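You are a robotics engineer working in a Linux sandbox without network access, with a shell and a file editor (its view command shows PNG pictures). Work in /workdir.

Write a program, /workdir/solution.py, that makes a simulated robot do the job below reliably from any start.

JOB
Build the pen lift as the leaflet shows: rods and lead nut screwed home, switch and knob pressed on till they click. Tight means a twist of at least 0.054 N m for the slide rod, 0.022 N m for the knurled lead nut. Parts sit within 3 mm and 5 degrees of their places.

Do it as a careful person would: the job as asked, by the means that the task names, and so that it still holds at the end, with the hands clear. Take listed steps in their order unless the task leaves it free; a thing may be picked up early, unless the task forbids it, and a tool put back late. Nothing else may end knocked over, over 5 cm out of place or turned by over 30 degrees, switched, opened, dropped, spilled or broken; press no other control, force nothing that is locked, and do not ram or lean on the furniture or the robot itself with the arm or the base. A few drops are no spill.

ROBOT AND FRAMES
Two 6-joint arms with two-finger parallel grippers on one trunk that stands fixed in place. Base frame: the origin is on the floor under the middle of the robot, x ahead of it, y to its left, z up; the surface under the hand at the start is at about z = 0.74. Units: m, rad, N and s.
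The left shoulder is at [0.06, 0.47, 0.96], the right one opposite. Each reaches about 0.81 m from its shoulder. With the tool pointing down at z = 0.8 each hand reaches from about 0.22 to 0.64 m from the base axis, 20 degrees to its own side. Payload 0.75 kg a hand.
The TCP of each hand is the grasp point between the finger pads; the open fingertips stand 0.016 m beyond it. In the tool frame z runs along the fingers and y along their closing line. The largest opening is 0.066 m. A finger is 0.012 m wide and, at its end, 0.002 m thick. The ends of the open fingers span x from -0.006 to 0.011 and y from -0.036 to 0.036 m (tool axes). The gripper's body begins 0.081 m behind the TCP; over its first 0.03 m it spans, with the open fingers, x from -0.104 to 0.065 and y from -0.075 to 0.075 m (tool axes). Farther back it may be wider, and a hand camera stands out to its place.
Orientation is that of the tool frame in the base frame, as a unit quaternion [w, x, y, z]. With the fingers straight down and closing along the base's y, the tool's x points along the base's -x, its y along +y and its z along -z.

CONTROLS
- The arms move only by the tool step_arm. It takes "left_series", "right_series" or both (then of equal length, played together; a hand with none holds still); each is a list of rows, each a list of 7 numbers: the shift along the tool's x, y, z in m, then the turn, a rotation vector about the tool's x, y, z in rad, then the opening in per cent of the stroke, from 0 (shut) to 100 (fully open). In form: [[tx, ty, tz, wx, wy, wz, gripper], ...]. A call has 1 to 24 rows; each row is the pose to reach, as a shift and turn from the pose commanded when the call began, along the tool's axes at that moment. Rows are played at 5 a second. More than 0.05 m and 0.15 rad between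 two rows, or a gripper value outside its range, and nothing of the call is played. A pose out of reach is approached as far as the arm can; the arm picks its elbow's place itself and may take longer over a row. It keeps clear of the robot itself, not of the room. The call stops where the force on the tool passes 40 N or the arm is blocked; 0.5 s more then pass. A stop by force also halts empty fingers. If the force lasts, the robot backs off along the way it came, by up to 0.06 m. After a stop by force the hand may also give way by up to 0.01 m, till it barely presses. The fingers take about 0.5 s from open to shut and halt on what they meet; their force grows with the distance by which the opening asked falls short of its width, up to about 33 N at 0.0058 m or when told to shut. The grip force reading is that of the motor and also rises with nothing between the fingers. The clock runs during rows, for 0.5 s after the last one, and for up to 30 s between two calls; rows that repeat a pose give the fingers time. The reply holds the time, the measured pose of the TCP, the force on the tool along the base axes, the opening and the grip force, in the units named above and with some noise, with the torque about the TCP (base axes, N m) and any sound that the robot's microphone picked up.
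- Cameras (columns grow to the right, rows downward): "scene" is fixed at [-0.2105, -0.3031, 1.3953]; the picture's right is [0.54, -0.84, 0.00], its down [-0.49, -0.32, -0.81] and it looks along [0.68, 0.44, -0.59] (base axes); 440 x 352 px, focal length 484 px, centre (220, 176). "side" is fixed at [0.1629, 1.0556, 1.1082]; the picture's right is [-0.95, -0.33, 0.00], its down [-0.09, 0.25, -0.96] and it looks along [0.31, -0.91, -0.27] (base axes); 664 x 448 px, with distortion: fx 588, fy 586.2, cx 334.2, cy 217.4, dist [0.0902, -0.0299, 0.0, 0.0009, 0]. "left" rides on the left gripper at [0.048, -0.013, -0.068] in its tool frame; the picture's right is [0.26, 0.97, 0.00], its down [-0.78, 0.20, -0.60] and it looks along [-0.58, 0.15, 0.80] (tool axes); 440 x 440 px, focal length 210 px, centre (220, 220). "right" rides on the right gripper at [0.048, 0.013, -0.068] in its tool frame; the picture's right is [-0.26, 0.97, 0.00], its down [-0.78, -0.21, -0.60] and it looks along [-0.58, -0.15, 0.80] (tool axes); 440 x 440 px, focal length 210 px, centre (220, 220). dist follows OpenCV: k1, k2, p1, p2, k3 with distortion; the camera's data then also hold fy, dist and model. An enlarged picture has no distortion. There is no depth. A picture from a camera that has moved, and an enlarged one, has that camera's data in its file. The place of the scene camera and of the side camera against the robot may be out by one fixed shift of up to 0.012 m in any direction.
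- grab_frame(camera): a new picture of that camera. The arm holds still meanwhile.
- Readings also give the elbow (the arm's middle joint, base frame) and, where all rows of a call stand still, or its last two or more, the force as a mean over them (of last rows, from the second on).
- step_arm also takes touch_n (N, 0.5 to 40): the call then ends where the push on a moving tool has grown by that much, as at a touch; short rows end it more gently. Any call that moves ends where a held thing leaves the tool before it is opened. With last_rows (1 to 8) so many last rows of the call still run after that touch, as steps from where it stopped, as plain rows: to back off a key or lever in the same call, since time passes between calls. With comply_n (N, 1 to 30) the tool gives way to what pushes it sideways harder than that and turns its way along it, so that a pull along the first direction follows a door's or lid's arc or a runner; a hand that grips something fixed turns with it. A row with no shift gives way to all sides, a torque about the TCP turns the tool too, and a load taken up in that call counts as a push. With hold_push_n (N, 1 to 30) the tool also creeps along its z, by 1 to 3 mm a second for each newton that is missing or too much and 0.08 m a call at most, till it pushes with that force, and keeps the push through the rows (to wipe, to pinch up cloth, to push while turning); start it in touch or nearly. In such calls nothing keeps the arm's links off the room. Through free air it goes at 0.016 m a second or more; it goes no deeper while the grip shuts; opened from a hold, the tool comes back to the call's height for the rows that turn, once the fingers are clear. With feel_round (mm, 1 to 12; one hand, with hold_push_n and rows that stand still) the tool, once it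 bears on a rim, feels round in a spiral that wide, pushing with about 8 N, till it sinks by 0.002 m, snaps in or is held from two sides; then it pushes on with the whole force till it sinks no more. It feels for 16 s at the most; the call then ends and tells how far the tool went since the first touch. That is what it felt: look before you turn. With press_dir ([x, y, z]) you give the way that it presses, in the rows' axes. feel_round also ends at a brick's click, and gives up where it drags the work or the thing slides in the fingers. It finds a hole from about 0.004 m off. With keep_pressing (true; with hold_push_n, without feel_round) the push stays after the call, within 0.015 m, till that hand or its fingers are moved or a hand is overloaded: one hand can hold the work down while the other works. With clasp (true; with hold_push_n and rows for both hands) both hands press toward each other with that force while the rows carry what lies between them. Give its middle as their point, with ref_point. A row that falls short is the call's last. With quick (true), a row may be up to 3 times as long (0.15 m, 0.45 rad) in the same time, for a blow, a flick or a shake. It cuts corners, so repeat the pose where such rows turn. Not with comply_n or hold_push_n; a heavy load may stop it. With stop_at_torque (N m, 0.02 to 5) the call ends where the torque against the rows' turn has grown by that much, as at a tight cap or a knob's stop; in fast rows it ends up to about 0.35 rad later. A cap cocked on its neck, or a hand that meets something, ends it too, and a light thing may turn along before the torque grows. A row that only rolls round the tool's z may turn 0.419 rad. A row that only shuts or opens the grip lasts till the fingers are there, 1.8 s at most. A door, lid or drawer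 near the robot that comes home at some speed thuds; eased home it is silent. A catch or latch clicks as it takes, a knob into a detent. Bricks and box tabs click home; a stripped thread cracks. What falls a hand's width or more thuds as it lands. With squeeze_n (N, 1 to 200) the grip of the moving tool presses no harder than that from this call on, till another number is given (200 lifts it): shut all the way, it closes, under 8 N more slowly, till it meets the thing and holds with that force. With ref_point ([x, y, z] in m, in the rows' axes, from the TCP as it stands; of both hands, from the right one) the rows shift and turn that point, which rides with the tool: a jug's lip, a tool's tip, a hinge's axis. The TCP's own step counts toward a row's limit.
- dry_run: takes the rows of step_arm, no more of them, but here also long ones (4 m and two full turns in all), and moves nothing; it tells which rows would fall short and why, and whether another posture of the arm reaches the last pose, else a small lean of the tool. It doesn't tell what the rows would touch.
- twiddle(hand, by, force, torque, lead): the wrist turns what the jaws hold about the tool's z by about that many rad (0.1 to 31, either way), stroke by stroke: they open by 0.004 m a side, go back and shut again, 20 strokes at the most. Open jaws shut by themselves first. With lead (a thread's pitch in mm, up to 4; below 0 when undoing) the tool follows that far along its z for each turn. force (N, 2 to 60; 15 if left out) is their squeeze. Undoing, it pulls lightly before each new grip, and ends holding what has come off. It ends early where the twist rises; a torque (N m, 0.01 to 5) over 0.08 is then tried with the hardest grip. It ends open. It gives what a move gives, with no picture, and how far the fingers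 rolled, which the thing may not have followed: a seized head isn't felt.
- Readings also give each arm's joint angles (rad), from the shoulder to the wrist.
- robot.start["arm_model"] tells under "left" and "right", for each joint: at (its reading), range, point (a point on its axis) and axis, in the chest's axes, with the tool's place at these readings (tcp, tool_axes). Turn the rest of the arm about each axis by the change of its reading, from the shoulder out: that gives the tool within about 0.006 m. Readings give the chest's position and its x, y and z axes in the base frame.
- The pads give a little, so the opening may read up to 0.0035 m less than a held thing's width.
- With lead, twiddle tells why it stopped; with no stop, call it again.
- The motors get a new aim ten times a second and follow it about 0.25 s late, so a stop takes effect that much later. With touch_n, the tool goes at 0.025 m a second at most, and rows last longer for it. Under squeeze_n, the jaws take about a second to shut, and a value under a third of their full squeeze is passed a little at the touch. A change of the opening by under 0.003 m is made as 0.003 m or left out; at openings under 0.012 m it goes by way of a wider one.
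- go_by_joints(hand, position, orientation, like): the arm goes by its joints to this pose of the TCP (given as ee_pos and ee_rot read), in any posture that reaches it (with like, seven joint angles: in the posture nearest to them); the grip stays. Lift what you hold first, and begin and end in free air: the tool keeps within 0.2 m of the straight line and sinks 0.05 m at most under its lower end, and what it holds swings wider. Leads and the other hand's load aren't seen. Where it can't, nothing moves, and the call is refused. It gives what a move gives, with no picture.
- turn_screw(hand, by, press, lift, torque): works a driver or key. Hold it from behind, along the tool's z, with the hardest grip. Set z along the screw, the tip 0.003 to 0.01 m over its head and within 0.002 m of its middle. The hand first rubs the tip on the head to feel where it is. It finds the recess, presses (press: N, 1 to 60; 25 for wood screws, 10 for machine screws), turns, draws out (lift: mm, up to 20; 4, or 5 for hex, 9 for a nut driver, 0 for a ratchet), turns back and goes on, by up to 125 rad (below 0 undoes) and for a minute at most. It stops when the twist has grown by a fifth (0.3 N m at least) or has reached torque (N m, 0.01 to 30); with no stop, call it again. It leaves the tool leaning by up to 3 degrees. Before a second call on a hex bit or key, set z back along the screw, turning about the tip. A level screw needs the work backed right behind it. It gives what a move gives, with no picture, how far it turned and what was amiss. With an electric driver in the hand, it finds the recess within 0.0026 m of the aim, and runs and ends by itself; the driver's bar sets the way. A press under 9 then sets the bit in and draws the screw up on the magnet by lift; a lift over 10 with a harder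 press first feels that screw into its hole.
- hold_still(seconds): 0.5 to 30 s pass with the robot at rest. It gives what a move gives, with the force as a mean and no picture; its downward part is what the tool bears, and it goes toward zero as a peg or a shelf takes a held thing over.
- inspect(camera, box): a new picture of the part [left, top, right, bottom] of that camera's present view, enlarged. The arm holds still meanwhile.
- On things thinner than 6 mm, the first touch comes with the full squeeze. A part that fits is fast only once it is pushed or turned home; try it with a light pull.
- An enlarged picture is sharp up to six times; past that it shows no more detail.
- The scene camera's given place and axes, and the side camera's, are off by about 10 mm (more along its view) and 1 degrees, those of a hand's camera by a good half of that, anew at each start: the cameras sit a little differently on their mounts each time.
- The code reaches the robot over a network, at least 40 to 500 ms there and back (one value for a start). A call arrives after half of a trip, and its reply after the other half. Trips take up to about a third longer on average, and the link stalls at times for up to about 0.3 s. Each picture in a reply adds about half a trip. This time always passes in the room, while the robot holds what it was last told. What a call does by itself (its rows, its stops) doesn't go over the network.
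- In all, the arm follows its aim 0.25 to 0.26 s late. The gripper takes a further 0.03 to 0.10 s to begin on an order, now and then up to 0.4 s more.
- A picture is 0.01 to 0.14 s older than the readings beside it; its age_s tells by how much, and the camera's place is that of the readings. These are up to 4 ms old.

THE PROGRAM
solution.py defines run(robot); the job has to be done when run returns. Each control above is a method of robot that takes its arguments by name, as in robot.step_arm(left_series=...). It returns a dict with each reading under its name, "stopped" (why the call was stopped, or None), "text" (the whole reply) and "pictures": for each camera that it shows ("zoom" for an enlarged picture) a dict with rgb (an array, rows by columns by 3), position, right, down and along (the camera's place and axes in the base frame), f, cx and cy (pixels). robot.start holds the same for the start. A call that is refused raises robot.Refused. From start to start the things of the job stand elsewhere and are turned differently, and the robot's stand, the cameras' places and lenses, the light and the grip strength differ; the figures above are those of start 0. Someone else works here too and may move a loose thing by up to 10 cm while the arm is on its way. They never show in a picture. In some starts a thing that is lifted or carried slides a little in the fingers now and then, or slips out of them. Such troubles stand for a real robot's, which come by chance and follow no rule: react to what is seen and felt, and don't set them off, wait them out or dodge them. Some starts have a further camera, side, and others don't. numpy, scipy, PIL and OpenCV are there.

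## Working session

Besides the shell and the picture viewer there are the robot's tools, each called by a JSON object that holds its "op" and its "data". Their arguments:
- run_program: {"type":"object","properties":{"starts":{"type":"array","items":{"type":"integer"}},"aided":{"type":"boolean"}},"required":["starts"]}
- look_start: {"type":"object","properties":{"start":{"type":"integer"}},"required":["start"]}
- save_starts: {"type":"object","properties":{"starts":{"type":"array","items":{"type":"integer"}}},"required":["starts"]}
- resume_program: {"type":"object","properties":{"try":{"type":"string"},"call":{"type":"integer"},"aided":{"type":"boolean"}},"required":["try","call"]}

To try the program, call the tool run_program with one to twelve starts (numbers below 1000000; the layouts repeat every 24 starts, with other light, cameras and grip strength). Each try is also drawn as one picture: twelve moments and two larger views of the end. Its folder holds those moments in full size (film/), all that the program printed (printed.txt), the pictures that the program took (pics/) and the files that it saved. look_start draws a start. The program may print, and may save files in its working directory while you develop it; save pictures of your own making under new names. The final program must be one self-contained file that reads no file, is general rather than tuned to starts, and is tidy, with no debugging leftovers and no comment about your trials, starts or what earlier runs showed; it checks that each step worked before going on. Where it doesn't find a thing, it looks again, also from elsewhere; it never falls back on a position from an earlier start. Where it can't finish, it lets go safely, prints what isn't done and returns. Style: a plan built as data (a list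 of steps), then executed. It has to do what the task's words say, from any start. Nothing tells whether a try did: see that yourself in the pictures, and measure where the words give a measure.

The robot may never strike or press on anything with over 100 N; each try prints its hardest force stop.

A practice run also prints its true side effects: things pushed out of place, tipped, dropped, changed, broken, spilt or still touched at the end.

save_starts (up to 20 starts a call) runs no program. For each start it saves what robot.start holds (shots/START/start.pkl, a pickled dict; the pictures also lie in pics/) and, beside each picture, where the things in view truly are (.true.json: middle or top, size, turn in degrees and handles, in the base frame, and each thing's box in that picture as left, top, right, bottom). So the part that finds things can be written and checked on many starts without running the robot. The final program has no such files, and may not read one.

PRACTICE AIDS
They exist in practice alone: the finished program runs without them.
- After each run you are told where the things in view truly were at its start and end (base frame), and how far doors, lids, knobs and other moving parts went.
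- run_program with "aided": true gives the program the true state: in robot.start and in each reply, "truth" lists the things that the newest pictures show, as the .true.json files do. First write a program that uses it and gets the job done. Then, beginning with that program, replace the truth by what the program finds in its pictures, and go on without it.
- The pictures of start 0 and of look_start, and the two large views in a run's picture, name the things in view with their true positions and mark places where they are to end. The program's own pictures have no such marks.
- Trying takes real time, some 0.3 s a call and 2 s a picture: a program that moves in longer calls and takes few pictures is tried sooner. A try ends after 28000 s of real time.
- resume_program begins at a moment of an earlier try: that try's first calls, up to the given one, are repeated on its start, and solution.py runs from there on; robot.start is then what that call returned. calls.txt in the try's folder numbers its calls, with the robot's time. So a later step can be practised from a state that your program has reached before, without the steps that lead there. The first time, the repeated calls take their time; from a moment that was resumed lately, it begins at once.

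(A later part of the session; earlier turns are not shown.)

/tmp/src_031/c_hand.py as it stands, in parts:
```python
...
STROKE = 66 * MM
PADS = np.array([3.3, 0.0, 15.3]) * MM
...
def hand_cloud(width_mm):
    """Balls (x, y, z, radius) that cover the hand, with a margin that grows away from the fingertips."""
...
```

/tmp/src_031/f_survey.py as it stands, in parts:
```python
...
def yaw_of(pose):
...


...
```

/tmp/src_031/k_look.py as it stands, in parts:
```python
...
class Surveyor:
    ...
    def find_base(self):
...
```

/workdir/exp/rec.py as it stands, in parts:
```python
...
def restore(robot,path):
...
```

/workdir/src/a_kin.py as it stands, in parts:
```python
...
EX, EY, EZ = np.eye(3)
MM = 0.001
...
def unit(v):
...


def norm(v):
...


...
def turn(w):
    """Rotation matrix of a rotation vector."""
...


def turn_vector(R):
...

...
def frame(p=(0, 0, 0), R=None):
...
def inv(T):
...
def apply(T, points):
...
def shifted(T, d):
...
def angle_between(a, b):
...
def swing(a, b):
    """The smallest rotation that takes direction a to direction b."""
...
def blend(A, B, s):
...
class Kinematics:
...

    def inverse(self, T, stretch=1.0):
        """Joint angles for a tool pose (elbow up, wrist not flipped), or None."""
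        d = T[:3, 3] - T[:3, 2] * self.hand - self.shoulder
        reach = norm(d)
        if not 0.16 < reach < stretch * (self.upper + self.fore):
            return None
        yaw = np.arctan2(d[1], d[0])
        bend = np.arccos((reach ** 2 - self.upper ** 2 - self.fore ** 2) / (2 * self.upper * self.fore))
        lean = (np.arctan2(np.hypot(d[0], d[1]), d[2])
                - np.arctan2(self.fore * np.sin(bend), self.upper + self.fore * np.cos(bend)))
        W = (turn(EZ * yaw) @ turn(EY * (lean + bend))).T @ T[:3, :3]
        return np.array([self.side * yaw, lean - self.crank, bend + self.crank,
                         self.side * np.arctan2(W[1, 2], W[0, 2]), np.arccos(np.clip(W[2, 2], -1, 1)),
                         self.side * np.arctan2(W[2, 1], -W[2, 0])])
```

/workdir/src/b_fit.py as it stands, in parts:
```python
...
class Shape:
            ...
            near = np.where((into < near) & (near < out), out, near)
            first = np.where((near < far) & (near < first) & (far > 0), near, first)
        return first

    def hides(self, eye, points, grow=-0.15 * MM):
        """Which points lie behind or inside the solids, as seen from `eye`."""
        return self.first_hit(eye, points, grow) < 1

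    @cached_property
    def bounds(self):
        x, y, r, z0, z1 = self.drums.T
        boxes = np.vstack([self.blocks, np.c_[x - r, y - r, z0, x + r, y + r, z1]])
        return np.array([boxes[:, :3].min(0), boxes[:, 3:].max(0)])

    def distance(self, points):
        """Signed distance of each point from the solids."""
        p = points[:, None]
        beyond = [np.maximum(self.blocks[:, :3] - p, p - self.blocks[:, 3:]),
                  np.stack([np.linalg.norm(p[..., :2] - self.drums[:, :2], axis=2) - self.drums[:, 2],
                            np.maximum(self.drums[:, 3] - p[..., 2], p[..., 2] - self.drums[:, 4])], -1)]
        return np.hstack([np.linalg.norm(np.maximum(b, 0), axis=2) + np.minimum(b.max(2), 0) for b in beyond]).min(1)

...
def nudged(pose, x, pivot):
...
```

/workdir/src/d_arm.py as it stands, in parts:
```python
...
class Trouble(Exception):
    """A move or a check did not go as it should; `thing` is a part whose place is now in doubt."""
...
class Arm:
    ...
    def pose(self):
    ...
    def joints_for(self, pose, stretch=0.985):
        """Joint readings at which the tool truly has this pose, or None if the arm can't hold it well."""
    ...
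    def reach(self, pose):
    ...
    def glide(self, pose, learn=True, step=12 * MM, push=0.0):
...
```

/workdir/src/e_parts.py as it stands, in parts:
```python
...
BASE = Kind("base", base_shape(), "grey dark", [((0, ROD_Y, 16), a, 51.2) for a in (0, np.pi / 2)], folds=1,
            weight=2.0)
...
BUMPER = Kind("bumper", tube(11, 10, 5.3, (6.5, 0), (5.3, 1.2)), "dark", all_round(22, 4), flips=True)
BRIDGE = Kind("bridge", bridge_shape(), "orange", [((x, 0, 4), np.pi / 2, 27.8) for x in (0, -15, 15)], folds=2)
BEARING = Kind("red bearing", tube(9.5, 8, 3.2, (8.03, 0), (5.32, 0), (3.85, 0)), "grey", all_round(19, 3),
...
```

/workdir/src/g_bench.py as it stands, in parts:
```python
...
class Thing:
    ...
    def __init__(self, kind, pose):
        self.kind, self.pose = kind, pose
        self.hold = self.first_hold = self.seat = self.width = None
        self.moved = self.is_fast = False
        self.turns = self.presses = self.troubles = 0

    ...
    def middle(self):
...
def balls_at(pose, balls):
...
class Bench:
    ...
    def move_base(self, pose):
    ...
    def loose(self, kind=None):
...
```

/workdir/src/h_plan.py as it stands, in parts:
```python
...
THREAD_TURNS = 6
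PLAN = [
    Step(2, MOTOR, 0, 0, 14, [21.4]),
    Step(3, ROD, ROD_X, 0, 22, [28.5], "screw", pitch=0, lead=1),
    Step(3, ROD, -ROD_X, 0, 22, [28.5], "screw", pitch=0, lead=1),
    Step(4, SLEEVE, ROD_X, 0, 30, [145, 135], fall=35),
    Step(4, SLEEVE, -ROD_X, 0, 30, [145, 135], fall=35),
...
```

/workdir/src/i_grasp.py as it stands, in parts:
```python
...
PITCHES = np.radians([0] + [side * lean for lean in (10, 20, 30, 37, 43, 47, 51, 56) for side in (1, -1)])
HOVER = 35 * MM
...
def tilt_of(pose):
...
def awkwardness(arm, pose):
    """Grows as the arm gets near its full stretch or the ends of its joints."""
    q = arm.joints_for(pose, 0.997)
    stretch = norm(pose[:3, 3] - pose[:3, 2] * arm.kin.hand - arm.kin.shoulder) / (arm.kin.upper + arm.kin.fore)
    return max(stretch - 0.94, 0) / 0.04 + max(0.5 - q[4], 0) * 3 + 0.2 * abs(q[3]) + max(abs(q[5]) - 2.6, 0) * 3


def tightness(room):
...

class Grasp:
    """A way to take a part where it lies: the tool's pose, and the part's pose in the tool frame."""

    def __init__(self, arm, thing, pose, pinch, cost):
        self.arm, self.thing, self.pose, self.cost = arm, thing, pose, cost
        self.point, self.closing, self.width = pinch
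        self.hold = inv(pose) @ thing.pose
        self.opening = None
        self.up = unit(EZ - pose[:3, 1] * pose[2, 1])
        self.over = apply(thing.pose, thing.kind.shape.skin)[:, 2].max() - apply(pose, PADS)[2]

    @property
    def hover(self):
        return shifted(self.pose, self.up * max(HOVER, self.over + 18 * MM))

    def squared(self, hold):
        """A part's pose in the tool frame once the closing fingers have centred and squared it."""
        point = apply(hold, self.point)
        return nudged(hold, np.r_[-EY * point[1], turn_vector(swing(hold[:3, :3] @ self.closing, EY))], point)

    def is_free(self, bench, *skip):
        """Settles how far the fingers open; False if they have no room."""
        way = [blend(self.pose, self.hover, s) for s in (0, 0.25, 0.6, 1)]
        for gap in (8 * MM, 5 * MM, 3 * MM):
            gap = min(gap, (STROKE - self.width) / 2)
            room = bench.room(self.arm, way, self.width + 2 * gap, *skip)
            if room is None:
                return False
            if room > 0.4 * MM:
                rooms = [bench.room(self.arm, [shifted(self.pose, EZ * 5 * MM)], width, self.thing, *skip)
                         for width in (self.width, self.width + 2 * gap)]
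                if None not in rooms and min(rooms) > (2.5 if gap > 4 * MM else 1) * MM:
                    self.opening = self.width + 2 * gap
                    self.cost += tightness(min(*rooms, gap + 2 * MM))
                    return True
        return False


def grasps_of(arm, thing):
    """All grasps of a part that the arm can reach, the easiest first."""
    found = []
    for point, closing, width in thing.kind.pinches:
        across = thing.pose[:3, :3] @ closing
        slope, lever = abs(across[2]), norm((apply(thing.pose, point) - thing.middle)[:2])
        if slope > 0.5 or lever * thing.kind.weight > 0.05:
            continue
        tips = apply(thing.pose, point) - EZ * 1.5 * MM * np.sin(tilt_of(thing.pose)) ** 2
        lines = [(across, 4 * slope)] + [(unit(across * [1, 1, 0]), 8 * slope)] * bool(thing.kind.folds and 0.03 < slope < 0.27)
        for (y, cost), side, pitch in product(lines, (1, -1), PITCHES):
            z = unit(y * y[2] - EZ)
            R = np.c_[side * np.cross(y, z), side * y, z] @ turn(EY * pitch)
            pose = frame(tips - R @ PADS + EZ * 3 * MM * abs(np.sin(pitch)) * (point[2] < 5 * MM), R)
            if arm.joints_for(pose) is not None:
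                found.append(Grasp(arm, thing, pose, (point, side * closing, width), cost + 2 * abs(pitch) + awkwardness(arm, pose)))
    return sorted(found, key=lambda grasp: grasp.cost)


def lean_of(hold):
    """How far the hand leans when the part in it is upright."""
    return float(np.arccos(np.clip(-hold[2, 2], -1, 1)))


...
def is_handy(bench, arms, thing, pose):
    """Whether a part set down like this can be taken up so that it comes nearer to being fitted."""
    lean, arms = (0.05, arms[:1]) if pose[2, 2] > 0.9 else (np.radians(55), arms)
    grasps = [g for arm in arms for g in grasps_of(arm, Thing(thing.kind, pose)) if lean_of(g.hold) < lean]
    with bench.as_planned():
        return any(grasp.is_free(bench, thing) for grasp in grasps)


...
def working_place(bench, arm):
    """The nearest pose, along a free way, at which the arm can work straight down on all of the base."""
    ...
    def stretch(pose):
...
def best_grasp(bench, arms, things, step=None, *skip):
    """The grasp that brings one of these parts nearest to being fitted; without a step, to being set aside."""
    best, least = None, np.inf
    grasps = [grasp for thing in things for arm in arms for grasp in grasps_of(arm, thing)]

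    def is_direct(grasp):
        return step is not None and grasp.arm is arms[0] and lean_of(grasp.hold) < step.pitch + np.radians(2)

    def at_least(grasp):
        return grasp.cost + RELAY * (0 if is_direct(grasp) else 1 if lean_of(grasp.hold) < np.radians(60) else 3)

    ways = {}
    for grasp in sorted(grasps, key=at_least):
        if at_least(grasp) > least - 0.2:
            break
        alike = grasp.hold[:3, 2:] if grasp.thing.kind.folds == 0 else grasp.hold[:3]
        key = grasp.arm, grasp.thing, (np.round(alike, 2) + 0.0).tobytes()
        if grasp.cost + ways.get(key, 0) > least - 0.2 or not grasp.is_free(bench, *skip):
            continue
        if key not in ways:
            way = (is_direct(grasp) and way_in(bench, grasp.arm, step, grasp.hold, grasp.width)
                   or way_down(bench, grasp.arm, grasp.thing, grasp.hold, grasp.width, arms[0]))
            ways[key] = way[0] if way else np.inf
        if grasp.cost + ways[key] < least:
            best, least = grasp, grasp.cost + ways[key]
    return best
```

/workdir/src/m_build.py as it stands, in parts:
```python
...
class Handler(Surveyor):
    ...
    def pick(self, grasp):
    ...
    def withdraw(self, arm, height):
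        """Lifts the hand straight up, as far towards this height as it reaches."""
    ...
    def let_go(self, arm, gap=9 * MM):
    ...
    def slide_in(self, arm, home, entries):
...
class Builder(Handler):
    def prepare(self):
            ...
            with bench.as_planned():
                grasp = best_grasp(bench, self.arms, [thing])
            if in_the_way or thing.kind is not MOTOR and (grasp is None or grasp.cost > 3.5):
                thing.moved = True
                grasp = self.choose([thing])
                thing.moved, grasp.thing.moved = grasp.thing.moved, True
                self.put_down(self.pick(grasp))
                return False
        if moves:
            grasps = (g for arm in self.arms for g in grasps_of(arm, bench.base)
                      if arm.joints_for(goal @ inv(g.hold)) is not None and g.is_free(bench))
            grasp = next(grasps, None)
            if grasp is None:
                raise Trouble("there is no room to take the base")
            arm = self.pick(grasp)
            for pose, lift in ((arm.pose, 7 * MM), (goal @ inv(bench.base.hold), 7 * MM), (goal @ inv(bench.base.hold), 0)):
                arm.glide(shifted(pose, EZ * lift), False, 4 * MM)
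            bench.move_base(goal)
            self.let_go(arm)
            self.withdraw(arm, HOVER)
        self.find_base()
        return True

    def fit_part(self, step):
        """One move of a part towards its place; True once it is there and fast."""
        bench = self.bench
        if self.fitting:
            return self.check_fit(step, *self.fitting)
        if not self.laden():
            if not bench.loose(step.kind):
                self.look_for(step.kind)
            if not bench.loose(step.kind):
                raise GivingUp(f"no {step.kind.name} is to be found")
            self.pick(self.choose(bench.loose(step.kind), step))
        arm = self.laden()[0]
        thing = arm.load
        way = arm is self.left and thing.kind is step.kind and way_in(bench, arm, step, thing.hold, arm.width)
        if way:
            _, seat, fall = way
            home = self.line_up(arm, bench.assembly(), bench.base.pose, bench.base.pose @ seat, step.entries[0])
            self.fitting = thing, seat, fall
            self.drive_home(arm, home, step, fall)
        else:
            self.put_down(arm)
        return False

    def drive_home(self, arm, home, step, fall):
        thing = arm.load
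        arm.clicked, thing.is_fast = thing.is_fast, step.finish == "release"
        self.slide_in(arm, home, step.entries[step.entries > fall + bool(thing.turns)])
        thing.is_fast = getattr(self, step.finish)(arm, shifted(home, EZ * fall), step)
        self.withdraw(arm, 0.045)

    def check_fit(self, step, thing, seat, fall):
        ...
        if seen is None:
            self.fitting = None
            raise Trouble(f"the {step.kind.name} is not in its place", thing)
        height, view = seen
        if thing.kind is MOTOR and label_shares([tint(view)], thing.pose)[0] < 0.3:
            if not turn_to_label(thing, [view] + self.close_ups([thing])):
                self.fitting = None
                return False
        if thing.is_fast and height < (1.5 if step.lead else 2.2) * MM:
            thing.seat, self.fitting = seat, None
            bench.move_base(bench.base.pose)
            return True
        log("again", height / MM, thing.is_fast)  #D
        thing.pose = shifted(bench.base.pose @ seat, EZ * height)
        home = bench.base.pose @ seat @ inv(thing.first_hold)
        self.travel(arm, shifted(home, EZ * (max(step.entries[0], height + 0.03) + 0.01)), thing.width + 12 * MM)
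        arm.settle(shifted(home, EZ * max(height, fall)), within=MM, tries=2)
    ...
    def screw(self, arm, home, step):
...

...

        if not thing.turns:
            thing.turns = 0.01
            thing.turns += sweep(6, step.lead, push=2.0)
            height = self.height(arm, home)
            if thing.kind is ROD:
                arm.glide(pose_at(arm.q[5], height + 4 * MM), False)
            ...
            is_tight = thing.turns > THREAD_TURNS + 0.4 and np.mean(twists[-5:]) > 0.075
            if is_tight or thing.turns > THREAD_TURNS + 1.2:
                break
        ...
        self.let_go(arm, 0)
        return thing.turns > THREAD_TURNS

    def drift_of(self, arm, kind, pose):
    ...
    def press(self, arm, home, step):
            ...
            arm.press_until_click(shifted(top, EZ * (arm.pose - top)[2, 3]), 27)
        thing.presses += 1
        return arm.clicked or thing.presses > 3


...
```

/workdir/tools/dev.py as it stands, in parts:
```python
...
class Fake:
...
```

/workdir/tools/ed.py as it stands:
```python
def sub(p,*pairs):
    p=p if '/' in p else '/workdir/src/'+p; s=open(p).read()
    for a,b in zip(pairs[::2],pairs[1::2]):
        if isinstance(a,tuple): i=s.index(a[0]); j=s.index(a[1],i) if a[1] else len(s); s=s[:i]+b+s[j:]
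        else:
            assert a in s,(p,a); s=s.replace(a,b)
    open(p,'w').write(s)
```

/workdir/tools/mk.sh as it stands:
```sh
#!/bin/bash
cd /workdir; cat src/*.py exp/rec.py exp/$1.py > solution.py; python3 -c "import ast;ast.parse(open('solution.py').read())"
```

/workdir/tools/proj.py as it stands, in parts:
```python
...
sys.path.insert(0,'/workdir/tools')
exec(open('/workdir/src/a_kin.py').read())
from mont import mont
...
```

```bash
cd /workdir; python3 - <<'E'
import sys; sys.path.insert(0,'tools')
from ed import sub
sub('i_grasp.py',
'''    def squared(self, hold):
''','''    @cached_property
    def held(self):
        return self.squared(self.hold)

    def squared(self, hold):
''',
'''        way = [blend(self.pose, self.hover, s) for s in (0, 0.25, 0.6, 1)]
''','''        way, skin = [blend(self.pose, self.hover, s) for s in (0, 0.25, 0.6, 1)], self.thing.kind.shape.skin
        if angle_between(self.hold[:3, :3] @ self.closing, EY) > 0.1:
            skin = skin[apply(self.thing.pose, skin)[:, 2] > self.thing.middle[2]]
            gaps = [bench.gaps(balls_at(self.pose @ blend(self.hold, self.held, s), skin), self.thing, *skip,
                               table=False).min() for s in (0, 0.5, 1)]
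            if abs(self.pose[2, 1] - self.thing.pose[2, :3] @ self.closing) < 0.03 and min(gaps) < min(gaps[0], 3 * MM) - MM:
                return False
''',
'''        lines = [(across, 4 * slope)] + [(unit(across * [1, 1, 0]), 8 * slope)] * bool(thing.kind.folds and 0.03 < slope < 0.27)
        for (y, cost), side, pitch in product(lines, (1, -1), PITCHES):
''','''        for (y, cost), side, pitch in product(closing_lines(thing.kind, across), (1, -1), PITCHES):
''',
'''def grasps_of(arm, thing):''','''def closing_lines(kind, across):
    """Lines along which to close on a part, each with its cost; flat sides also square up to a line that is askew."""
    slope, level = abs(across[2]), unit(across * [1, 1, 0])
    lines = [(across, 4 * slope)]
    if kind.folds and 0.03 < slope < 0.27:
        lines.append((level, 8 * slope))
    if kind.folds and kind.weight < 1 and slope < 0.27:
        lines += [(turn(EZ * yaw) @ across, 4 * slope + 8 * abs(yaw)) for yaw in (-0.2, 0.2, -0.4, 0.4)]
    return lines


def grasps_of(arm, thing):''',
'''lean_of(g.hold) < lean]''','''lean_of(g.held) < lean]''',
'''lean_of(grasp.hold) < step.pitch''','''lean_of(grasp.held) < step.pitch''',
'''1 if lean_of(grasp.hold) <''','''1 if lean_of(grasp.held) <''',
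'''alike = grasp.hold[:3, 2:] if grasp.thing.kind.folds == 0 else grasp.hold[:3]''','''alike = grasp.held[:3, 2:] if grasp.thing.kind.folds == 0 else grasp.held[:3]''',
'''step, grasp.hold, grasp.width)''','''step, grasp.held, grasp.width)''',
'''grasp.thing, grasp.hold, grasp.width''','''grasp.thing, grasp.held, grasp.width''')
E
cat > /tmp/t.py <<'E'
exec(open('/workdir/tools/dev.py').read())
B=restore(Fake(None),'/workdir/runs/031_start98/state_12.pkl'); b=B.bench
t=b.loose(BRIDGE)[0]; print(t.pose)
t0=time.time()
for arm in B.arms:
    G=grasps_of(arm,t); print(arm.hand,len(G))
    for g in G[:6]: print('  ',round(g.cost,2),np.degrees(lean_of(g.held)),np.degrees(angle_between(g.hold[:3,:3]@g.closing,EY)),g.point/MM,g.is_free(b),g.opening)
g=best_grasp(b,B.arms,[t],PLAN[12]); print(g and (g.arm.hand,g.cost),time.time()-t0)
for o in b.loose(): print(o.kind.name,o.middle)
E
python3 /tmp/t.py
```

```text
[[-0.01 -1.   -0.    0.63]
 [ 1.   -0.01 -0.    0.04]
 [ 0.   -0.    1.    0.74]
 [ 0.    0.    0.    1.  ]]
left 0
right 0
None 0.15140366554260254
bridge [0.63 0.04 0.75]
pen [0.5  0.22 0.8 ]
weight [ 0.39 -0.14  0.75]
knob [ 0.42 -0.27  0.76]
red bearing [ 0.52 -0.21  0.75]
```

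```bash
cd /workdir; cat > /tmp/t.py <<'E'
exec(open('/workdir/tools/dev.py').read())
B=restore(Fake(None),'/workdir/runs/031_start98/state_12.pkl'); b=B.bench
t=b.loose(BRIDGE)[0]; arm=B.left; print(t.pose[:3,3],arm.kin.shoulder,arm.kin.upper+arm.kin.fore,arm.kin.hand,arm.kin.low,arm.kin.high)
for x in (15,35,58):
  for yaw in (0,.2,.4,.6):
    out=[]
    for pitch in np.radians([30,37,43,47,51,56]):
        y=turn(EZ*yaw)@t.pose[:3,1]; z=-EZ
        best=None
        for side in (1,-1):
          for p in (pitch,-pitch):
            R=np.c_[side*np.cross(y,z),side*y,z]@turn(EY*p); pose=frame(apply(t.pose,[x*MM,0,4*MM])-R@PADS+EZ*3*MM*abs(np.sin(p)),R)
            s=norm(pose[:3,3]-pose[:3,2]*arm.kin.hand-arm.kin.shoulder)/(arm.kin.upper+arm.kin.fore)
            room=b.gaps(balls_at(shifted(pose,EZ*0),hand_cloud(44)),t).min()
            if room>0 and (best is None or s<best[0]): best=s,arm.joints_for(pose) is not None
        out.append('%.3f %d'%best if best else '-')
    print(x,yaw,out)
for s in (2,26): 
    for tt in json.load(open(f'/workdir/shots/{s}/pics/000_scene.true.json')):
        if 'bridge' in tt['name']: print(s,tt)
E
python3 /tmp/t.py; grep -i bridge runs/028_start74/log.txt | head -5 | cut -c1-200
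```

```text
[0.63 0.04 0.74] [0.06 0.47 0.96] 0.605902909433696 0.19973735254078043 [-3.05 -1.82  0.03 -3.05 -1.83 -3.05] [3.05 1.22 3.11 3.05 2.2  3.05]
15 0 ['1.067 0', '1.052 0', '1.041 0', '1.038 0', '1.033 0', '-']
15 0.2 ['1.037 0', '1.021 0', '1.004 0', '0.995 0', '0.987 0', '-']
15 0.4 ['1.013 0', '0.992 0', '0.971 0', '0.959 0', '0.948 0', '-']
15 0.6 ['0.995 0', '0.971 0', '0.947 1', '0.932 1', '0.920 1', '-']
35 0 ['1.052 0', '1.037 0', '1.028 0', '1.025 0', '1.020 0', '-']
35 0.2 ['1.027 0', '1.005 0', '0.990 0', '0.981 0', '-', '-']
35 0.4 ['1.003 0', '0.976 0', '0.955 0', '0.944 1', '-', '-']
35 0.6 ['0.986 0', '0.954 1', '0.930 1', '0.916 1', '-', '-']
58 0 ['1.035 0', '1.022 0', '1.013 0', '1.010 0', '1.007 0', '-']
58 0.2 ['1.004 0', '0.984 0', '0.974 0', '0.965 0', '-', '-']
58 0.4 ['0.985 0', '0.958 1', '-', '-', '-', '-']
58 0.6 ['0.967 0', '0.935 1', '-', '-', '-', '-']
59 77s found motor 1.04; carriage 1.25; bridge 1.25; pen 0.80; slide rod 0.75; slide rod 0.71; weight 1.22; bumper 1.20; bumper 1.20; stop sleeve 1.17; stop sleeve 1.09; knob 1.09; switch 1.09; lead n
124 174s found motor 1.00; carriage 1.23; bridge 1.26; pen 0.84; slide rod 0.74; slide rod 0.70; bumper 1.22; weight 1.21; bumper 1.20; stop sleeve 1.15; lead nut 1.13; switch 1.17; stop sleeve 1.11; Traceback (most recent call last):
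  File "/tmp/t.py", line 20, in <module>
    if 'bridge' in tt['name']: print(s,tt)
                   ~~^^^^^^^^
TypeError: string indices must be integers, not 'str'
```

```bash
cd /workdir; python3 - <<'E'
import sys; sys.path.insert(0,'tools')
from ed import sub
sub('i_grasp.py',
('class Grasp:','def lean_of'),
'''class Grasp:
    """A way to take a part where it lies: the tool's pose, and the part's pose in the tool frame.

    Fingers that close `askew` (rad) to a part's flat sides swing it round where it lies.
    """

    def __init__(self, arm, thing, pose, pinch, askew, cost):
        self.arm, self.thing, self.pose, self.askew, self.cost = arm, thing, pose, askew, cost
        self.point, self.closing, self.width = pinch
        self.hold = inv(pose) @ thing.pose
        self.opening = None
        self.up = unit(EZ - pose[:3, 1] * pose[2, 1])
        self.over = apply(thing.pose, thing.kind.shape.skin)[:, 2].max() - apply(pose, PADS)[2]

    @property
    def hover(self):
        return shifted(self.pose, self.up * max(HOVER, self.over + 18 * MM))

    @cached_property
    def held(self):
        return self.squared(self.hold)

    def squared(self, hold):
        """A part's pose in the tool frame once the closing fingers have centred and squared it."""
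        point = apply(hold, self.point)
        return nudged(hold, np.r_[-EY * point[1], turn_vector(swing(hold[:3, :3] @ self.closing, EY))], point)

    def swings_clear(self, bench, *skip):
        skin = self.thing.kind.shape.skin
        upper = skin[apply(self.thing.pose, skin)[:, 2] > self.thing.middle[2]]
        swept = np.vstack([balls_at(self.pose @ blend(self.hold, self.held, s), upper) for s in (0.5, 1)])
        return bench.gaps(swept, self.thing, *skip, table=False).min() > 2 * MM

    def is_free(self, bench, *skip):
        """Settles how far the fingers open; False if they have no room."""
        if self.askew and not self.swings_clear(bench, *skip):
            return False
        way = [blend(self.pose, self.hover, s) for s in (0, 0.25, 0.6, 1)]
        for gap in np.array([8, 5, 3]) * MM + 0.015 * self.askew:
            gap = min(gap, (STROKE - self.width) / 2)
            room = bench.room(self.arm, way, self.width + 2 * gap, *skip)
            if room is None:
                return False
            if room > 0.4 * MM:
                rooms = [bench.room(self.arm, [shifted(self.pose, EZ * 5 * MM)], width, self.thing, *skip)
                         for width in (self.width, self.width + 2 * gap)]
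                if None not in rooms and min(rooms) > (2.5 if gap > 4 * MM else 1) * MM:
                    self.opening = self.width + 2 * gap
                    self.cost += tightness(min(*rooms, gap + 2 * MM))
                    return True
        return False


def grasps_at(arm, thing, pinch, askew):
    """The grasps at one pinch of a part that the arm can reach."""
    point, closing, width = pinch
    across = thing.pose[:3, :3] @ closing
    slope, lever = abs(across[2]), norm((apply(thing.pose, point) - thing.middle)[:2])
    if slope > 0.5 or lever * thing.kind.weight > 0.05:
        return
    tips = apply(thing.pose, point) - EZ * 1.5 * MM * np.sin(tilt_of(thing.pose)) ** 2
    lines = [(turn(EZ * yaw) @ across, 4 * slope + 8 * askew) for yaw in {askew, -askew}]
    if thing.kind.folds and 0.03 < slope < 0.27 and not askew:
        lines.append((unit(across * [1, 1, 0]), 8 * slope))
    for (y, cost), side, pitch in product(lines, (1, -1), PITCHES):
        z = unit(y * y[2] - EZ)
        R = np.c_[side * np.cross(y, z), side * y, z] @ turn(EY * pitch)
        pose = frame(tips - R @ PADS + EZ * 3 * MM * abs(np.sin(pitch)) * (point[2] < 5 * MM), R)
        if arm.joints_for(pose) is not None:
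            cost += 2 * abs(pitch) + max(abs(point[0]) - 0.025, 0) / 0.01 + awkwardness(arm, pose)
            yield Grasp(arm, thing, pose, (point, side * closing, width), askew, cost)


def grasps_of(arm, thing):
    """The grasps of a part that the arm can reach, the easiest first."""
    found = []
    for askew in (0, 0.2, 0.4, 0.6) if thing.kind.folds and thing.kind.weight < 1 else (0,):
        if all(grasp.cost > 8 * askew - 1 for grasp in found):
            found += [grasp for pinch in thing.kind.pinches for grasp in grasps_at(arm, thing, pinch, askew)]
    return sorted(found, key=lambda grasp: grasp.cost)


''')
sub('e_parts.py','for x in (0, -15, 15)], folds=2)','for x in (0, -15, 15, -35, 35)],\n              folds=2)')
E
cat > /tmp/t.py <<'E'
exec(open('/workdir/tools/dev.py').read())
B=restore(Fake(None),'/workdir/runs/031_start98/state_12.pkl'); b=B.bench
t=b.loose(BRIDGE)[0]
t0=time.time()
for arm in B.arms:
    G=grasps_of(arm,t); print(arm.hand,len(G))
    for g in G[:16]: print('  ',round(g.cost,2),np.degrees(lean_of(g.held)),g.askew,g.point/MM,g.swings_clear(b),arm.joints_for(g.hover) is not None,g.is_free(b),g.opening)
g=best_grasp(b,B.arms,[t],PLAN[12]); print(g and (g.arm.hand,g.cost),time.time()-t0)
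print([p[:3,3] for s,p in b.fixtures],[yaw_of(p) for s,p in b.fixtures])
E
python3 /tmp/t.py
```

```text
left 30
   6.03 47.0 0.4 [35.  0.  4.] True True False None
   6.12 47.0 0.4 [35.  0.  4.] True True True 0.0558
   6.2 50.99999999999999 0.4 [35.  0.  4.] True True False None
   6.21 50.99999999999999 0.4 [35.  0.  4.] True True False None
   6.42 56.0 0.4 [35.  0.  4.] True True False None
   6.43 56.0 0.4 [35.  0.  4.] True True False None
   6.45 43.0 0.6 [15.  0.  4.] True True False None
   6.59 43.0 0.6 [15.  0.  4.] True True True 0.06180000000000001
   6.81 47.0 0.6 [15.  0.  4.] True True True 0.06180000000000001
   6.81 47.0 0.6 [0. 0. 4.] True True False None
   6.86 47.0 0.6 [15.  0.  4.] True True False None
   6.88 47.0 0.6 [0. 0. 4.] True True True 0.06180000000000001
   7.14 50.99999999999999 0.6 [0. 0. 4.] True True False None
   7.17 50.99999999999999 0.6 [15.  0.  4.] True True False None
   7.19 50.99999999999999 0.6 [0. 0. 4.] True True False None
   7.2 50.99999999999999 0.6 [15.  0.  4.] True True False None
right 0
('left', np.float64(6.302390991853286)) 0.7339906692504883
[array([0.49, 0.29, 0.74]), array([ 0.5 , -0.17,  0.74]), array([0.7 , 0.09, 0.75])] [-1.6614952192456933, -1.571570900689242, -1.6241130212226567]
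```

```bash
cd /workdir; python3 - <<'E'
import sys; sys.path.insert(0,'tools')
from ed import sub
sub('a_kin.py',
'''    def inverse(self, T, stretch=1.0):''','''    def stretch(self, T):
        """How far out the wrist is at a tool pose, as a share of the straight arm's length."""
        return norm(T[:3, 3] - T[:3, 2] * self.hand - self.shoulder) / (self.upper + self.fore)

    def inverse(self, T, stretch=1.0):''')
sub('i_grasp.py',
'''    stretch = norm(pose[:3, 3] - pose[:3, 2] * arm.kin.hand - arm.kin.shoulder) / (arm.kin.upper + arm.kin.fore)
''','''    stretch = arm.kin.stretch(pose)
''')
sub('g_bench.py','self.turns = self.presses = self.troubles = 0','self.turns = self.attempts = self.troubles = 0')
sub('m_build.py',
('''        if moves:
            grasps = (g for''','''    def fit_part'''),
'''        if moves:
            self.slide_base(goal)
        self.find_base()
        return True

    def slide_base(self, goal):
        bench = self.bench
        grasps = [g for arm in self.arms for g in grasps_of(arm, bench.base)
                  if arm.joints_for(goal @ inv(g.hold)) is not None and g.is_free(bench)]
        if not grasps:
            raise Trouble("there is no room to take the base")
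        arm = self.pick(min(grasps, key=lambda g: g.cost + 25 * max(g.arm.kin.stretch(g.pose) - 0.85, 0)))
        end = goal @ inv(bench.base.hold)
        for pose, lift in ((arm.pose, 5 * MM), (end, 5 * MM), (end, 0)):
            arm.glide(shifted(pose, EZ * lift), False, 4 * MM)
        bench.move_base(goal)
        self.let_go(arm)
        self.withdraw(arm, HOVER)

''',
'''        self.slide_in(arm, home, step.entries[step.entries > fall + bool(thing.turns)])
        thing.is_fast = getattr(self, step.finish)(arm, shifted(home, EZ * fall), step)
''','''        if not thing.turns:
            self.slide_in(arm, home, step.entries[step.entries > fall])
        thing.is_fast = getattr(self, step.finish)(arm, shifted(home, EZ * fall), step)
        thing.attempts += 1
''',
'''        if thing.is_fast and height < (1.5 if step.lead else 2.2) * MM:
            thing.seat''','''        if height < 2.2 * MM and (thing.is_fast or thing.attempts > (1 if step.lead else 3)):
            if not thing.is_fast:
                print(f"The {step.kind.name} looks home, but could not be felt or heard to be fast.")
            thing.seat''',
'''            if is_tight or thing.turns > THREAD_TURNS + 1.2:''','''            if is_tight or thing.turns > THREAD_TURNS + 1.8:''',
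'''        return thing.turns > THREAD_TURNS
''','''        return is_tight
''',
'''        thing.presses += 1
        return arm.clicked or thing.presses > 3
''','''        return arm.clicked
''')
E
cat > /tmp/t.py <<'E'
exec(open('/workdir/tools/dev.py').read())
for r in ('031_start98','031_start101'):
    B=restore(Fake(None),f'/workdir/runs/{r}/state_s.pkl'); b=B.bench
    goal=working_place(b,B.left); print(b.base.pose[:3,3],goal[:3,3])
    G=[g for arm in B.arms for g in grasps_of(arm, b.base) if arm.joints_for(goal @ inv(g.hold)) is not None and g.is_free(b)]
    for g in sorted(G,key=lambda g: g.cost + 25 * max(g.arm.kin.stretch(g.pose) - 0.85, 0))[:6]: print(g.arm.hand,round(g.cost,2),np.degrees(lean_of(g.hold)).round(),round(g.arm.kin.stretch(g.pose),3),g.opening)
E
python3 /tmp/t.py
```

```text
[0.53 0.04 0.74] [0.41 0.09 0.74]
left 1.37 20.0 0.965 0.066
left 1.55 20.0 0.972 0.066
[0.46 0.11 0.74] [0.45 0.13 0.74]
left 0.37 10.0 0.855 0.066
left 0.37 10.0 0.863 0.066
left 0.76 20.0 0.817 0.066
left 0.76 20.0 0.81 0.066
left 0.79 20.0 0.843 0.066
left 0.79 20.0 0.838 0.066
```

```bash
cd /workdir; python3 - <<'E'
import sys; sys.path.insert(0,'tools')
from ed import sub
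sub('i_grasp.py',
'''        pose = frame(tips - R @ PADS + EZ * 3 * MM * abs(np.sin(pitch)) * (point[2] < 5 * MM), R)
''','''        pose = frame(tips - R @ PADS + EZ * 3 * MM * abs(np.sin(pitch)) * is_low, R)
''',
'''    lines = [(turn(EZ * yaw)''','''    is_low = point[2] < 5 * MM or thing.kind is BASE
    lines = [(turn(EZ * yaw)''')
E
python3 /tmp/t.py; cat src/j_find.py
```

```text
[0.53 0.04 0.74] [0.41 0.09 0.74]
left 1.85 47.0 0.878 0.066
left 2.02 51.0 0.874 0.066
left 2.23 56.0 0.866 0.066
left 1.68 43.0 0.887 0.066
left 1.85 47.0 0.882 0.066
left 1.68 43.0 0.892 0.066
[0.46 0.11 0.74] [0.45 0.13 0.74]
left 0.37 10.0 0.855 0.066
left 0.37 10.0 0.863 0.066
left 0.76 20.0 0.817 0.066
left 0.76 20.0 0.81 0.066
left 0.79 20.0 0.843 0.066
left 0.79 20.0 0.838 0.066


# ---------------------------------------------------------------- finding the parts

# Ranges of log(red / green), log(blue / green) and log(green), each taken relative to the mat's.
COLOURS = {
    "mat": [(-0.07, 0.07), (-0.07, 0.07), (-0.9, 0.6)],
    "grey": [(0.14, 0.33), (-0.03, 0.24), (-0.8, 2.0)],
    "dark": [(0.06, 0.45), (-0.12, 0.35), (-5.0, -0.55)],
    "orange": [(0.64, 3.0), (-3.0, -0.22), (-3.0, 1.0)],
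    "brass": [(0.2, 0.55), (-3.0, -0.47), (-3.0, 1.0)],
    "red": [(0.42, 3.0), (-0.08, 0.5), (-3.0, 1.0)],
    "blue": [(-3.0, 0.2), (0.42, 3.0), (-3.0, 1.0)],
    "green": [(-3.0, -0.17), (-3.0, -0.13), (-3.0, 1.0)],
}


def hues(rgb):
    r, g, b = np.moveaxis(np.log(rgb + np.float32(3)), -1, 0)
    return np.stack([r - g, b - g, g], -1)


def mat_hue(views):
    """The commonest greenish colour in these views."""
    found = hues(np.vstack([view.smooth[view.free][::37] for view in views]))
    return np.median(found[(found[:, 0] < -0.08) & (found[:, 1] < 0.1)], axis=0)


def tint(view):
    """Notes the mat's colour in a view, and for each pixel which of the colours it has (one bit each)."""
    tints = hues(view.smooth) - view.arm.mat
    mat = tints[view.free & (np.abs(tints[..., :2]).max(2) < 0.06)]
    brighter = np.float32([0, 0, np.percentile(mat[:, 2], 60) if len(mat) > 4000 else 0])
    view.mat = view.arm.mat + brighter
    view.colours = np.packbits([share_of(tints - brighter, name) > 0.5 for name in COLOURS], 0, "little")[0]
    return view


def patches(view, colour):
    return (view.colours >> list(COLOURS).index(colour) & 1).astype(np.float32)


def share_of(tints, *colours):
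    """How well each pixel matches one of the colours, from 0 to 1."""
    channels = cv2.split(tints)
    outside = [np.max([np.maximum(low - c, c - high) for c, (low, high) in zip(channels, COLOURS[name])], 0)
               for name in colours]
    return np.clip(1 - np.min(outside, 0) / 0.06, 0, 1)


def find_leaflet(views, level, middle):
    """The leaflet's pose: it leans back from its foot, behind the gap between the boards."""
    along = np.linspace(-0.2, 0.2, 21)
    sheet = [[x, y, 0] for x in along for y in (0.006, 0.015)] + [[x, y, 0] for x in (-0.203, 0.203) for y in along[11:]]
    around = [[x, y, 0] for x in along for y in (-0.008, -0.02)] + [[x, y, 0] for x in (-0.222, 0.222) for y in along[11:]]
    poses = [frame([x, middle + y, level], turn(EZ * (yaw - np.pi / 2)) @ turn(EX * np.pi / 3))
             for x in np.arange(0.48, 0.8, 0.01) for y in np.arange(-0.15, 0.15, 0.02)
             for yaw in np.arange(-0.24, 0.25, 0.04)]
    paper = votes(views, [patches(view, "grey") for view in views],
                  np.array([apply(pose, sheet + around) for pose in poses]))
    pose = poses[np.argmax(paper[:, :len(sheet)].mean(1) - paper[:, len(sheet):].mean(1))]
    return Fit(views, leaflet_shape(), pose, spread(10, 0.3, 2, 0.5), reach=12 * MM, pivot=np.zeros(3)).pose


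def unexplained(view, bench, colours):
    """The share of these colours in a view, but for the known things that have them."""
    total = 0
    for colour in colours:
        share = patches(view, colour)
        (holders, board), _, (sheet, leaflet) = bench.fixtures
        known = [(sheet.points, leaflet)] + [(skin, board) for skin in holders.skins[1:4] if colour in ("grey", "dark")]
        known += [(skin, t.pose) for t in bench.things if t.hold is None and colour in (*t.kind.colours, t.kind.seal)
                  for skin in t.kind.shape.skins[t.kind is BASE and colour == "dark":]]
        for skin, pose in known:
            points = apply(pose, skin)
            uv = view.project(points[view.depth(points) > 0.02])
            if len(uv):
                hull = cv2.convexHull(uv.round().astype(np.int32))
                cv2.polylines(cv2.fillConvexPoly(share, hull, 0), [hull], True, 0, int(view.f / 100))
        total = np.maximum(total, share)
    return cv2.morphologyEx(np.uint8(255 * total), cv2.MORPH_OPEN, np.ones((3, 3)))


def blobs(views, bench, kind):
    """Places where the views agree on a patch of a part's colours and size, the clearest first."""
    images = [unexplained(view, bench, kind.colours + [kind.seal] * bool(kind.seal)) for view in views]
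    grid, best = table_grid(bench.CELL, bench.level), 0
    width = int(np.median(np.ptp(kind.shape.bounds, axis=0)) / bench.CELL)
    blur = 0.55 * kind.span / bench.CELL
    for z in np.array([9, 16, 23, 31, 40]) * MM:
        share = (votes(views, images, grid + EZ * z) / 255) ** 2
        share = cv2.morphologyEx(share, cv2.MORPH_TOPHAT, np.ones((width + 3,) * 2))
        best = np.maximum(best, cv2.GaussianBlur(share, (0, 0), blur) - cv2.GaussianBlur(share, (0, 0), 3 * blur))
    globals()["BEST"] = best  #D
    ground = bench.bare | (bench.gaps(balls_at(frame(EZ * 0.012), grid.reshape(-1, 3)), table=False)
                           < 0.012).reshape(bench.bare.shape)
    ground = cv2.morphologyEx(ground.astype(np.uint8), cv2.MORPH_CLOSE, np.ones((width + 8 | 1,) * 2)) > 0
    ground &= ndimage.binary_erosion(np.outer(bench.bare.mean(1) > 0.2, bench.bare.mean(0) > 0.1), iterations=4)
    for thing in bench.loose():
        ground &= np.linalg.norm((grid - thing.middle)[..., :2], axis=2) > 0.011
    peaks = (best == ndimage.maximum_filter(best, 5)) & (best > 0.02) & ground
    return list(grid[peaks][np.argsort(-best[peaks])][:12 if kind.radius < 0.03 else 4])


def attitudes(kind, upright):
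    """The ways in which a part may be turned where it rests."""
    count = 36 if kind.radius > 0.05 else 24 if kind.folds else 12
    headings = [turn(EZ * 2 * np.pi * i / count) for i in range(count)]
    if upright:
        return headings[:count // kind.folds] if kind.folds else [np.eye(3)]
    tips = [EX * np.pi / 2] + [EY * np.pi / 2] * (kind is SWITCH) + [EX * np.pi] * (kind.height < 0.05 and not kind.flips)
    tips += [EX * 0.4, EX * 0.8] * (kind.radius < 0.03)
    return [R @ turn(tip) for tip in tips for R in headings]


def best_views(views, centre, radius, screens, most):
    """The views that show a place sharply, wholly and from different sides."""
    ring = centre + radius * np.array([heading(a) for a in range(6)] + [0 * EZ] * 3)
    merits, sides = [], unit(np.array([view.pose[:3, 3] for view in views]) - centre)
    for view, side in zip(views, sides):
        shown = view.shows(view.project(ring))
        for shape, at in screens if shown.any() else ():
            shown &= ~shape.hides(apply(inv(at), view.pose[:3, 3]), apply(inv(at), ring + 0.012 * side))
        merits.append(shown.mean() ** 3 * min(view.f * MM / max(view.depth(centre), 0.05), 3) * side[2] ** 2)
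    merits, chosen = np.array(merits), []
    while len(chosen) < most and merits.max() > 0.05 + 0.15 * (len(chosen) > 1) * (chosen and chosen[0][0] or 0):
        i = merits.argmax()
        chosen.append((merits[i], views[i]))
        merits *= np.minimum(np.linalg.norm(sides - sides[i], axis=1) / 0.5, 1)
    return [view for _, view in chosen]


class Sighting:
    """The pose near a place in which a kind of part best explains the colours and edges of several views."""
    PAD = 22

    def __init__(self, views, bench, kind, place):
        self.kind, self.level, self.place = kind, bench.level, place
        self.cell = max(0.8 * MM, kind.radius / 50)
        self.score, self.pose = -1.0, None
        self.centre = place + EZ * (kind.middle[2] + 8 * MM)
        self.screens = [(shape, pose) for shape, pose in bench.solids() if norm(pose[:2, 3] - place[:2]) < 0.2]
        self.views = best_views(views, self.centre, 0.7 * kind.span, self.screens, 4)
        self.levels = bench.levels_near(place, 0.02 if kind.name in HOLDERS else kind.radius)

    @lru_cache(maxsize=1)
    def maps(self):
        """The shifts to try, their prior scores, and for each view its edges, colours and the cell of each shift."""
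        kind, pad, maps = self.kind, self.PAD, []
        heights = np.arange(self.levels[0] - 2 * MM, self.level + 24 * MM, MM)
        across = np.arange(-13, 14) * self.cell
        shifts = np.stack(np.meshgrid(across, across, heights - self.level - 8 * MM), -1).reshape(-1, 3)
        afloat = np.abs(shifts[:, 2:] + self.level + 8 * MM - self.levels).min(1)
        for view in self.views:
            cut = view.towards(self.centre, self.cell, int(1.2 * kind.radius / self.cell) + pad)
            colours = [np.pad(np.where(cut.free, share_of(hues(cut.smooth) - view.mat, *paint), np.float32(0.3)), pad)
                       for paint in [kind.colours] + [[kind.seal]] * bool(kind.seal)]
            cells = np.clip(np.round(shifts @ cut.pose[:3, :2] / self.cell) + pad, 0, 2 * pad).astype(int)
            maps.append((cut, EdgeMap(cut, 1, pad - 1), colours, cells @ [1, 2 * pad + 1]))
        return shifts, -0.06 * np.clip(afloat / (2 * MM) - 0.75, 0, 1), maps

    def colour_scores(self, cut, colours, pose):
        """How well the colour covers the faces that look up, and ends at the outline."""
        shape, back = self.kind.shape, inv(pose)
        eye, rays = apply(back, cut.pose[:3, 3]), cut.ray(np.indices(cut.size // 2).T * 2 + 0.5) @ pose[:3, :3]
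        reach = shape.first_hit(eye, eye + rays.reshape(-1, 3)).reshape(rays.shape[:2])
        covered = np.isfinite(reach)
        hits = eye + rays[covered] * reach[covered, None]
        up = shape.distance(hits + pose[2, :3] * MM) > 0.5 * MM
        paint = np.full(covered.shape, -1)
        paint[covered] = np.where(up, bool(self.kind.seal) & (np.hypot(*hits.T[:2]) < 8 * MM), -1)
        filled = ndimage.binary_fill_holes(covered).astype(np.float32)
        around = cv2.dilate(filled, np.ones((5, 5))) - filled
        total = 0
        for index, colour in enumerate(colours):
            kernel = np.float32((paint == index) / max(up.sum(), 1) - 0.6 * around / max(around.sum(), 1))
            kernel = cv2.resize(kernel / 4, tuple(cut.size.tolist()), interpolation=cv2.INTER_NEAREST)
            total = total + cv2.matchTemplate(colour, kernel, cv2.TM_CCORR)
        return total

    def consider(self, R):
        kind = self.kind
        pose = frame(self.place - R @ kind.middle * [1, 1, 0] + EZ * (8 * MM - (kind.shape.skin @ R[2]).min()), R)
        shifts, prior, maps = self.maps()
        total = prior + 0.03 * (R[2, 2] > 0.999)
        for cut, edges, colour, cells in maps:
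            scores = edges.scores(*visible_edges(cut, kind.shape, pose)[2:], 90) + 0.4 * self.colour_scores(cut, colour, pose)
            total += (scores + cv2.dilate(scores, np.ones((3, 3)))).ravel()[cells] / 2 / max(len(maps), 2)
        if total.max() > self.score:
            self.score, self.pose = float(total.max()), shifted(pose, shifts[total.argmax()])

    def search(self, upright):
        for R in attitudes(self.kind, upright):
            self.consider(R)
        return self

    def climb(self):
        for step in (4, 4, 2, 1):
            for axis in np.eye(3)[:3 if self.kind.folds else 2]:
                R = self.pose[:3, :3]
                for sign in (1, -1):
                    self.consider(R @ turn(axis * sign * step * self.cell / self.kind.radius))
        return self

    def refined(self, bench):
        """The fitted pose; set flat and down on the mat or board, unless the part leans on something."""
        kind = self.kind
        for holder in bench.holders(kind):
            if norm((holder - self.place)[:2]) < MM:
                return frame(holder)
        pose, evidence = joint_fit(self.views, kind.shape, self.climb().pose, self.screens)
        if not kind.flips and kind.height < 0.02:
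            over = nudged(pose, np.r_[0, 0, 0, pose[:3, 1] * np.pi], apply(pose, kind.middle))
            over, rival = joint_fit(self.views, kind.shape, over, self.screens)
            self.flip = round(evidence), round(rival), round(pose[2, 2], 1)  #D
            pose = over if rival * (1 + 0.15 * over[2, 2]) > evidence else pose
        up, middle = pose[2, :3], apply(pose, kind.middle)
        face = up * (np.abs(up) == np.abs(up).max()) if kind.folds or abs(up[2]) > 0.7 else up * [1, 1, 0]
        propped = bench.gaps(np.r_[middle, 0][None], far=0.1, table=False)[0] < kind.radius
        self.raw = np.degrees(angle_between(up, face))  #D
        if not propped or angle_between(up, face) < (0.33 if kind.radius < 0.03 else 0.04):
            pose = nudged(pose, np.r_[0, 0, 0, turn_vector(swing(pose[:3, :3] @ face, EZ))], middle)
        afloat = min((apply(pose, kind.shape.skin)[:, 2].min() - level for level in self.levels), key=abs)
        return plainest(kind, shifted(pose, -EZ * afloat * (afloat < 2.8 * MM)))


def label_shares(views, pose):
    """For each side of the motor, how sure it is that the label is there (up to 1) or not (down to -1)."""
    shares = []
    for side in range(4):
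        face = pose @ frame(R=turn(EZ * side * np.pi / 2))
        middle = apply(face, np.array([[x, -21, z] for x in (-7, 0, 7) for z in (16, 19, 22)]) * MM)
        edge = apply(face, np.array([[x, -21, z] for x in (-15, 15) for z in (16, 19, 22)]) * MM)
        total, weight = 0.0, 0.3
        for view in views:
            pixels = -face[:3, 1] @ unit(view.pose[:3, 3] - middle[4]) * view.f * MM / max(view.depth(middle[4]), 0.05)
            if pixels > 0.25 and view.shows(view.project(edge)).all():
                inner, outer = (np.median(view.sample(view.project(points))[:, 1]) + 3 for points in (middle, edge))
                total += pixels ** 2 * np.clip(np.log(inner / outer) / 0.25 - 1, -1, 1)
                weight += pixels ** 2
                globals().setdefault("LAB", []).append((side, pixels, np.log(inner) - view.mat[2], np.log(inner / outer)))  #D
        shares.append(total / weight)
    return np.array(shares)


def turn_to_label(motor, views):
    """Turns the motor's pose so that the label is on its front; True if it was."""
    shares = label_shares(views, motor.pose)
    log("label", shares * 10)  #D
    motor.pose = motor.pose @ frame(R=turn(EZ * np.pi / 2 * shares.argmax()))
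    return shares.argmax() == 0


SEARCH_ORDER = [[BASE], [MOTOR], [CARRIAGE], [BRIDGE], [PEN, ROD],
                [SLEEVE, BUSH, NUT, SWITCH, BUMPER, BEARING, KNOB, WEIGHT]]


def find_parts(views, bench, order=SEARCH_ORDER):
    """Adds the missing parts that the views show to the bench; returns the doubtful ones."""
    def is_open(kind, pose):
        middle = apply(pose, kind.middle)
        return bench.lacks(kind) and all(t.distance(middle) > MM for t in bench.things if t.hold is None)

    def sightings_of(kind, upright):
        in_holder = upright and kind.name in HOLDERS
        places = [p - EZ * BOARD_TOP for p in bench.filled_holders(kind)] if in_holder else blobs(views, bench, kind)
        found = [s.search(upright or kind.name not in HOLDERS)
                 for s in (Sighting(views, bench, kind, place) for place in places) if s.views]
        likely = found[:3] + sorted(found[3:], key=lambda s: -s.score)[:3]
        return found if upright else [s.search(upright=False).climb() for s in likely]

    doubtful = []
    for kinds in order:
        for upright, enough in ((True, 0.9), (False, 0.76)):
            sightings = [s for kind in kinds if bench.lacks(kind) for s in sightings_of(kind, upright)]
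            sightings.sort(key=lambda s: -s.score)
            for sighting in sightings:
                kind = sighting.kind
                if sighting.score > enough - 0.35 * (upright and kind.name in HOLDERS) and is_open(kind, sighting.pose):
                    if upright and kind.radius < 0.03:
                        sighting.search(upright=False)
                    bench.things.append(Thing(kind, sighting.refined(bench)))
                    bench.things[-1].score = sighting.score, len(sighting.views), getattr(sighting, "raw", 0), getattr(sighting, "flip", "")  #D
        for kind in kinds:
            doubtful += [Thing(kind, frame(place)) for place in bench.filled_holders(kind) if is_open(kind, frame(place))]
            doubtful += [Thing(kind, s.pose) for s in sightings if s.kind is kind and s.score > 0.45 and is_open(kind, s.pose)][:2]
    return doubtful
```

```bash
cd /workdir; tools/mk.sh e15; python3 -m pyflakes solution.py 2>&1 | head
```

```text
python3.13: No module named pyflakes
```

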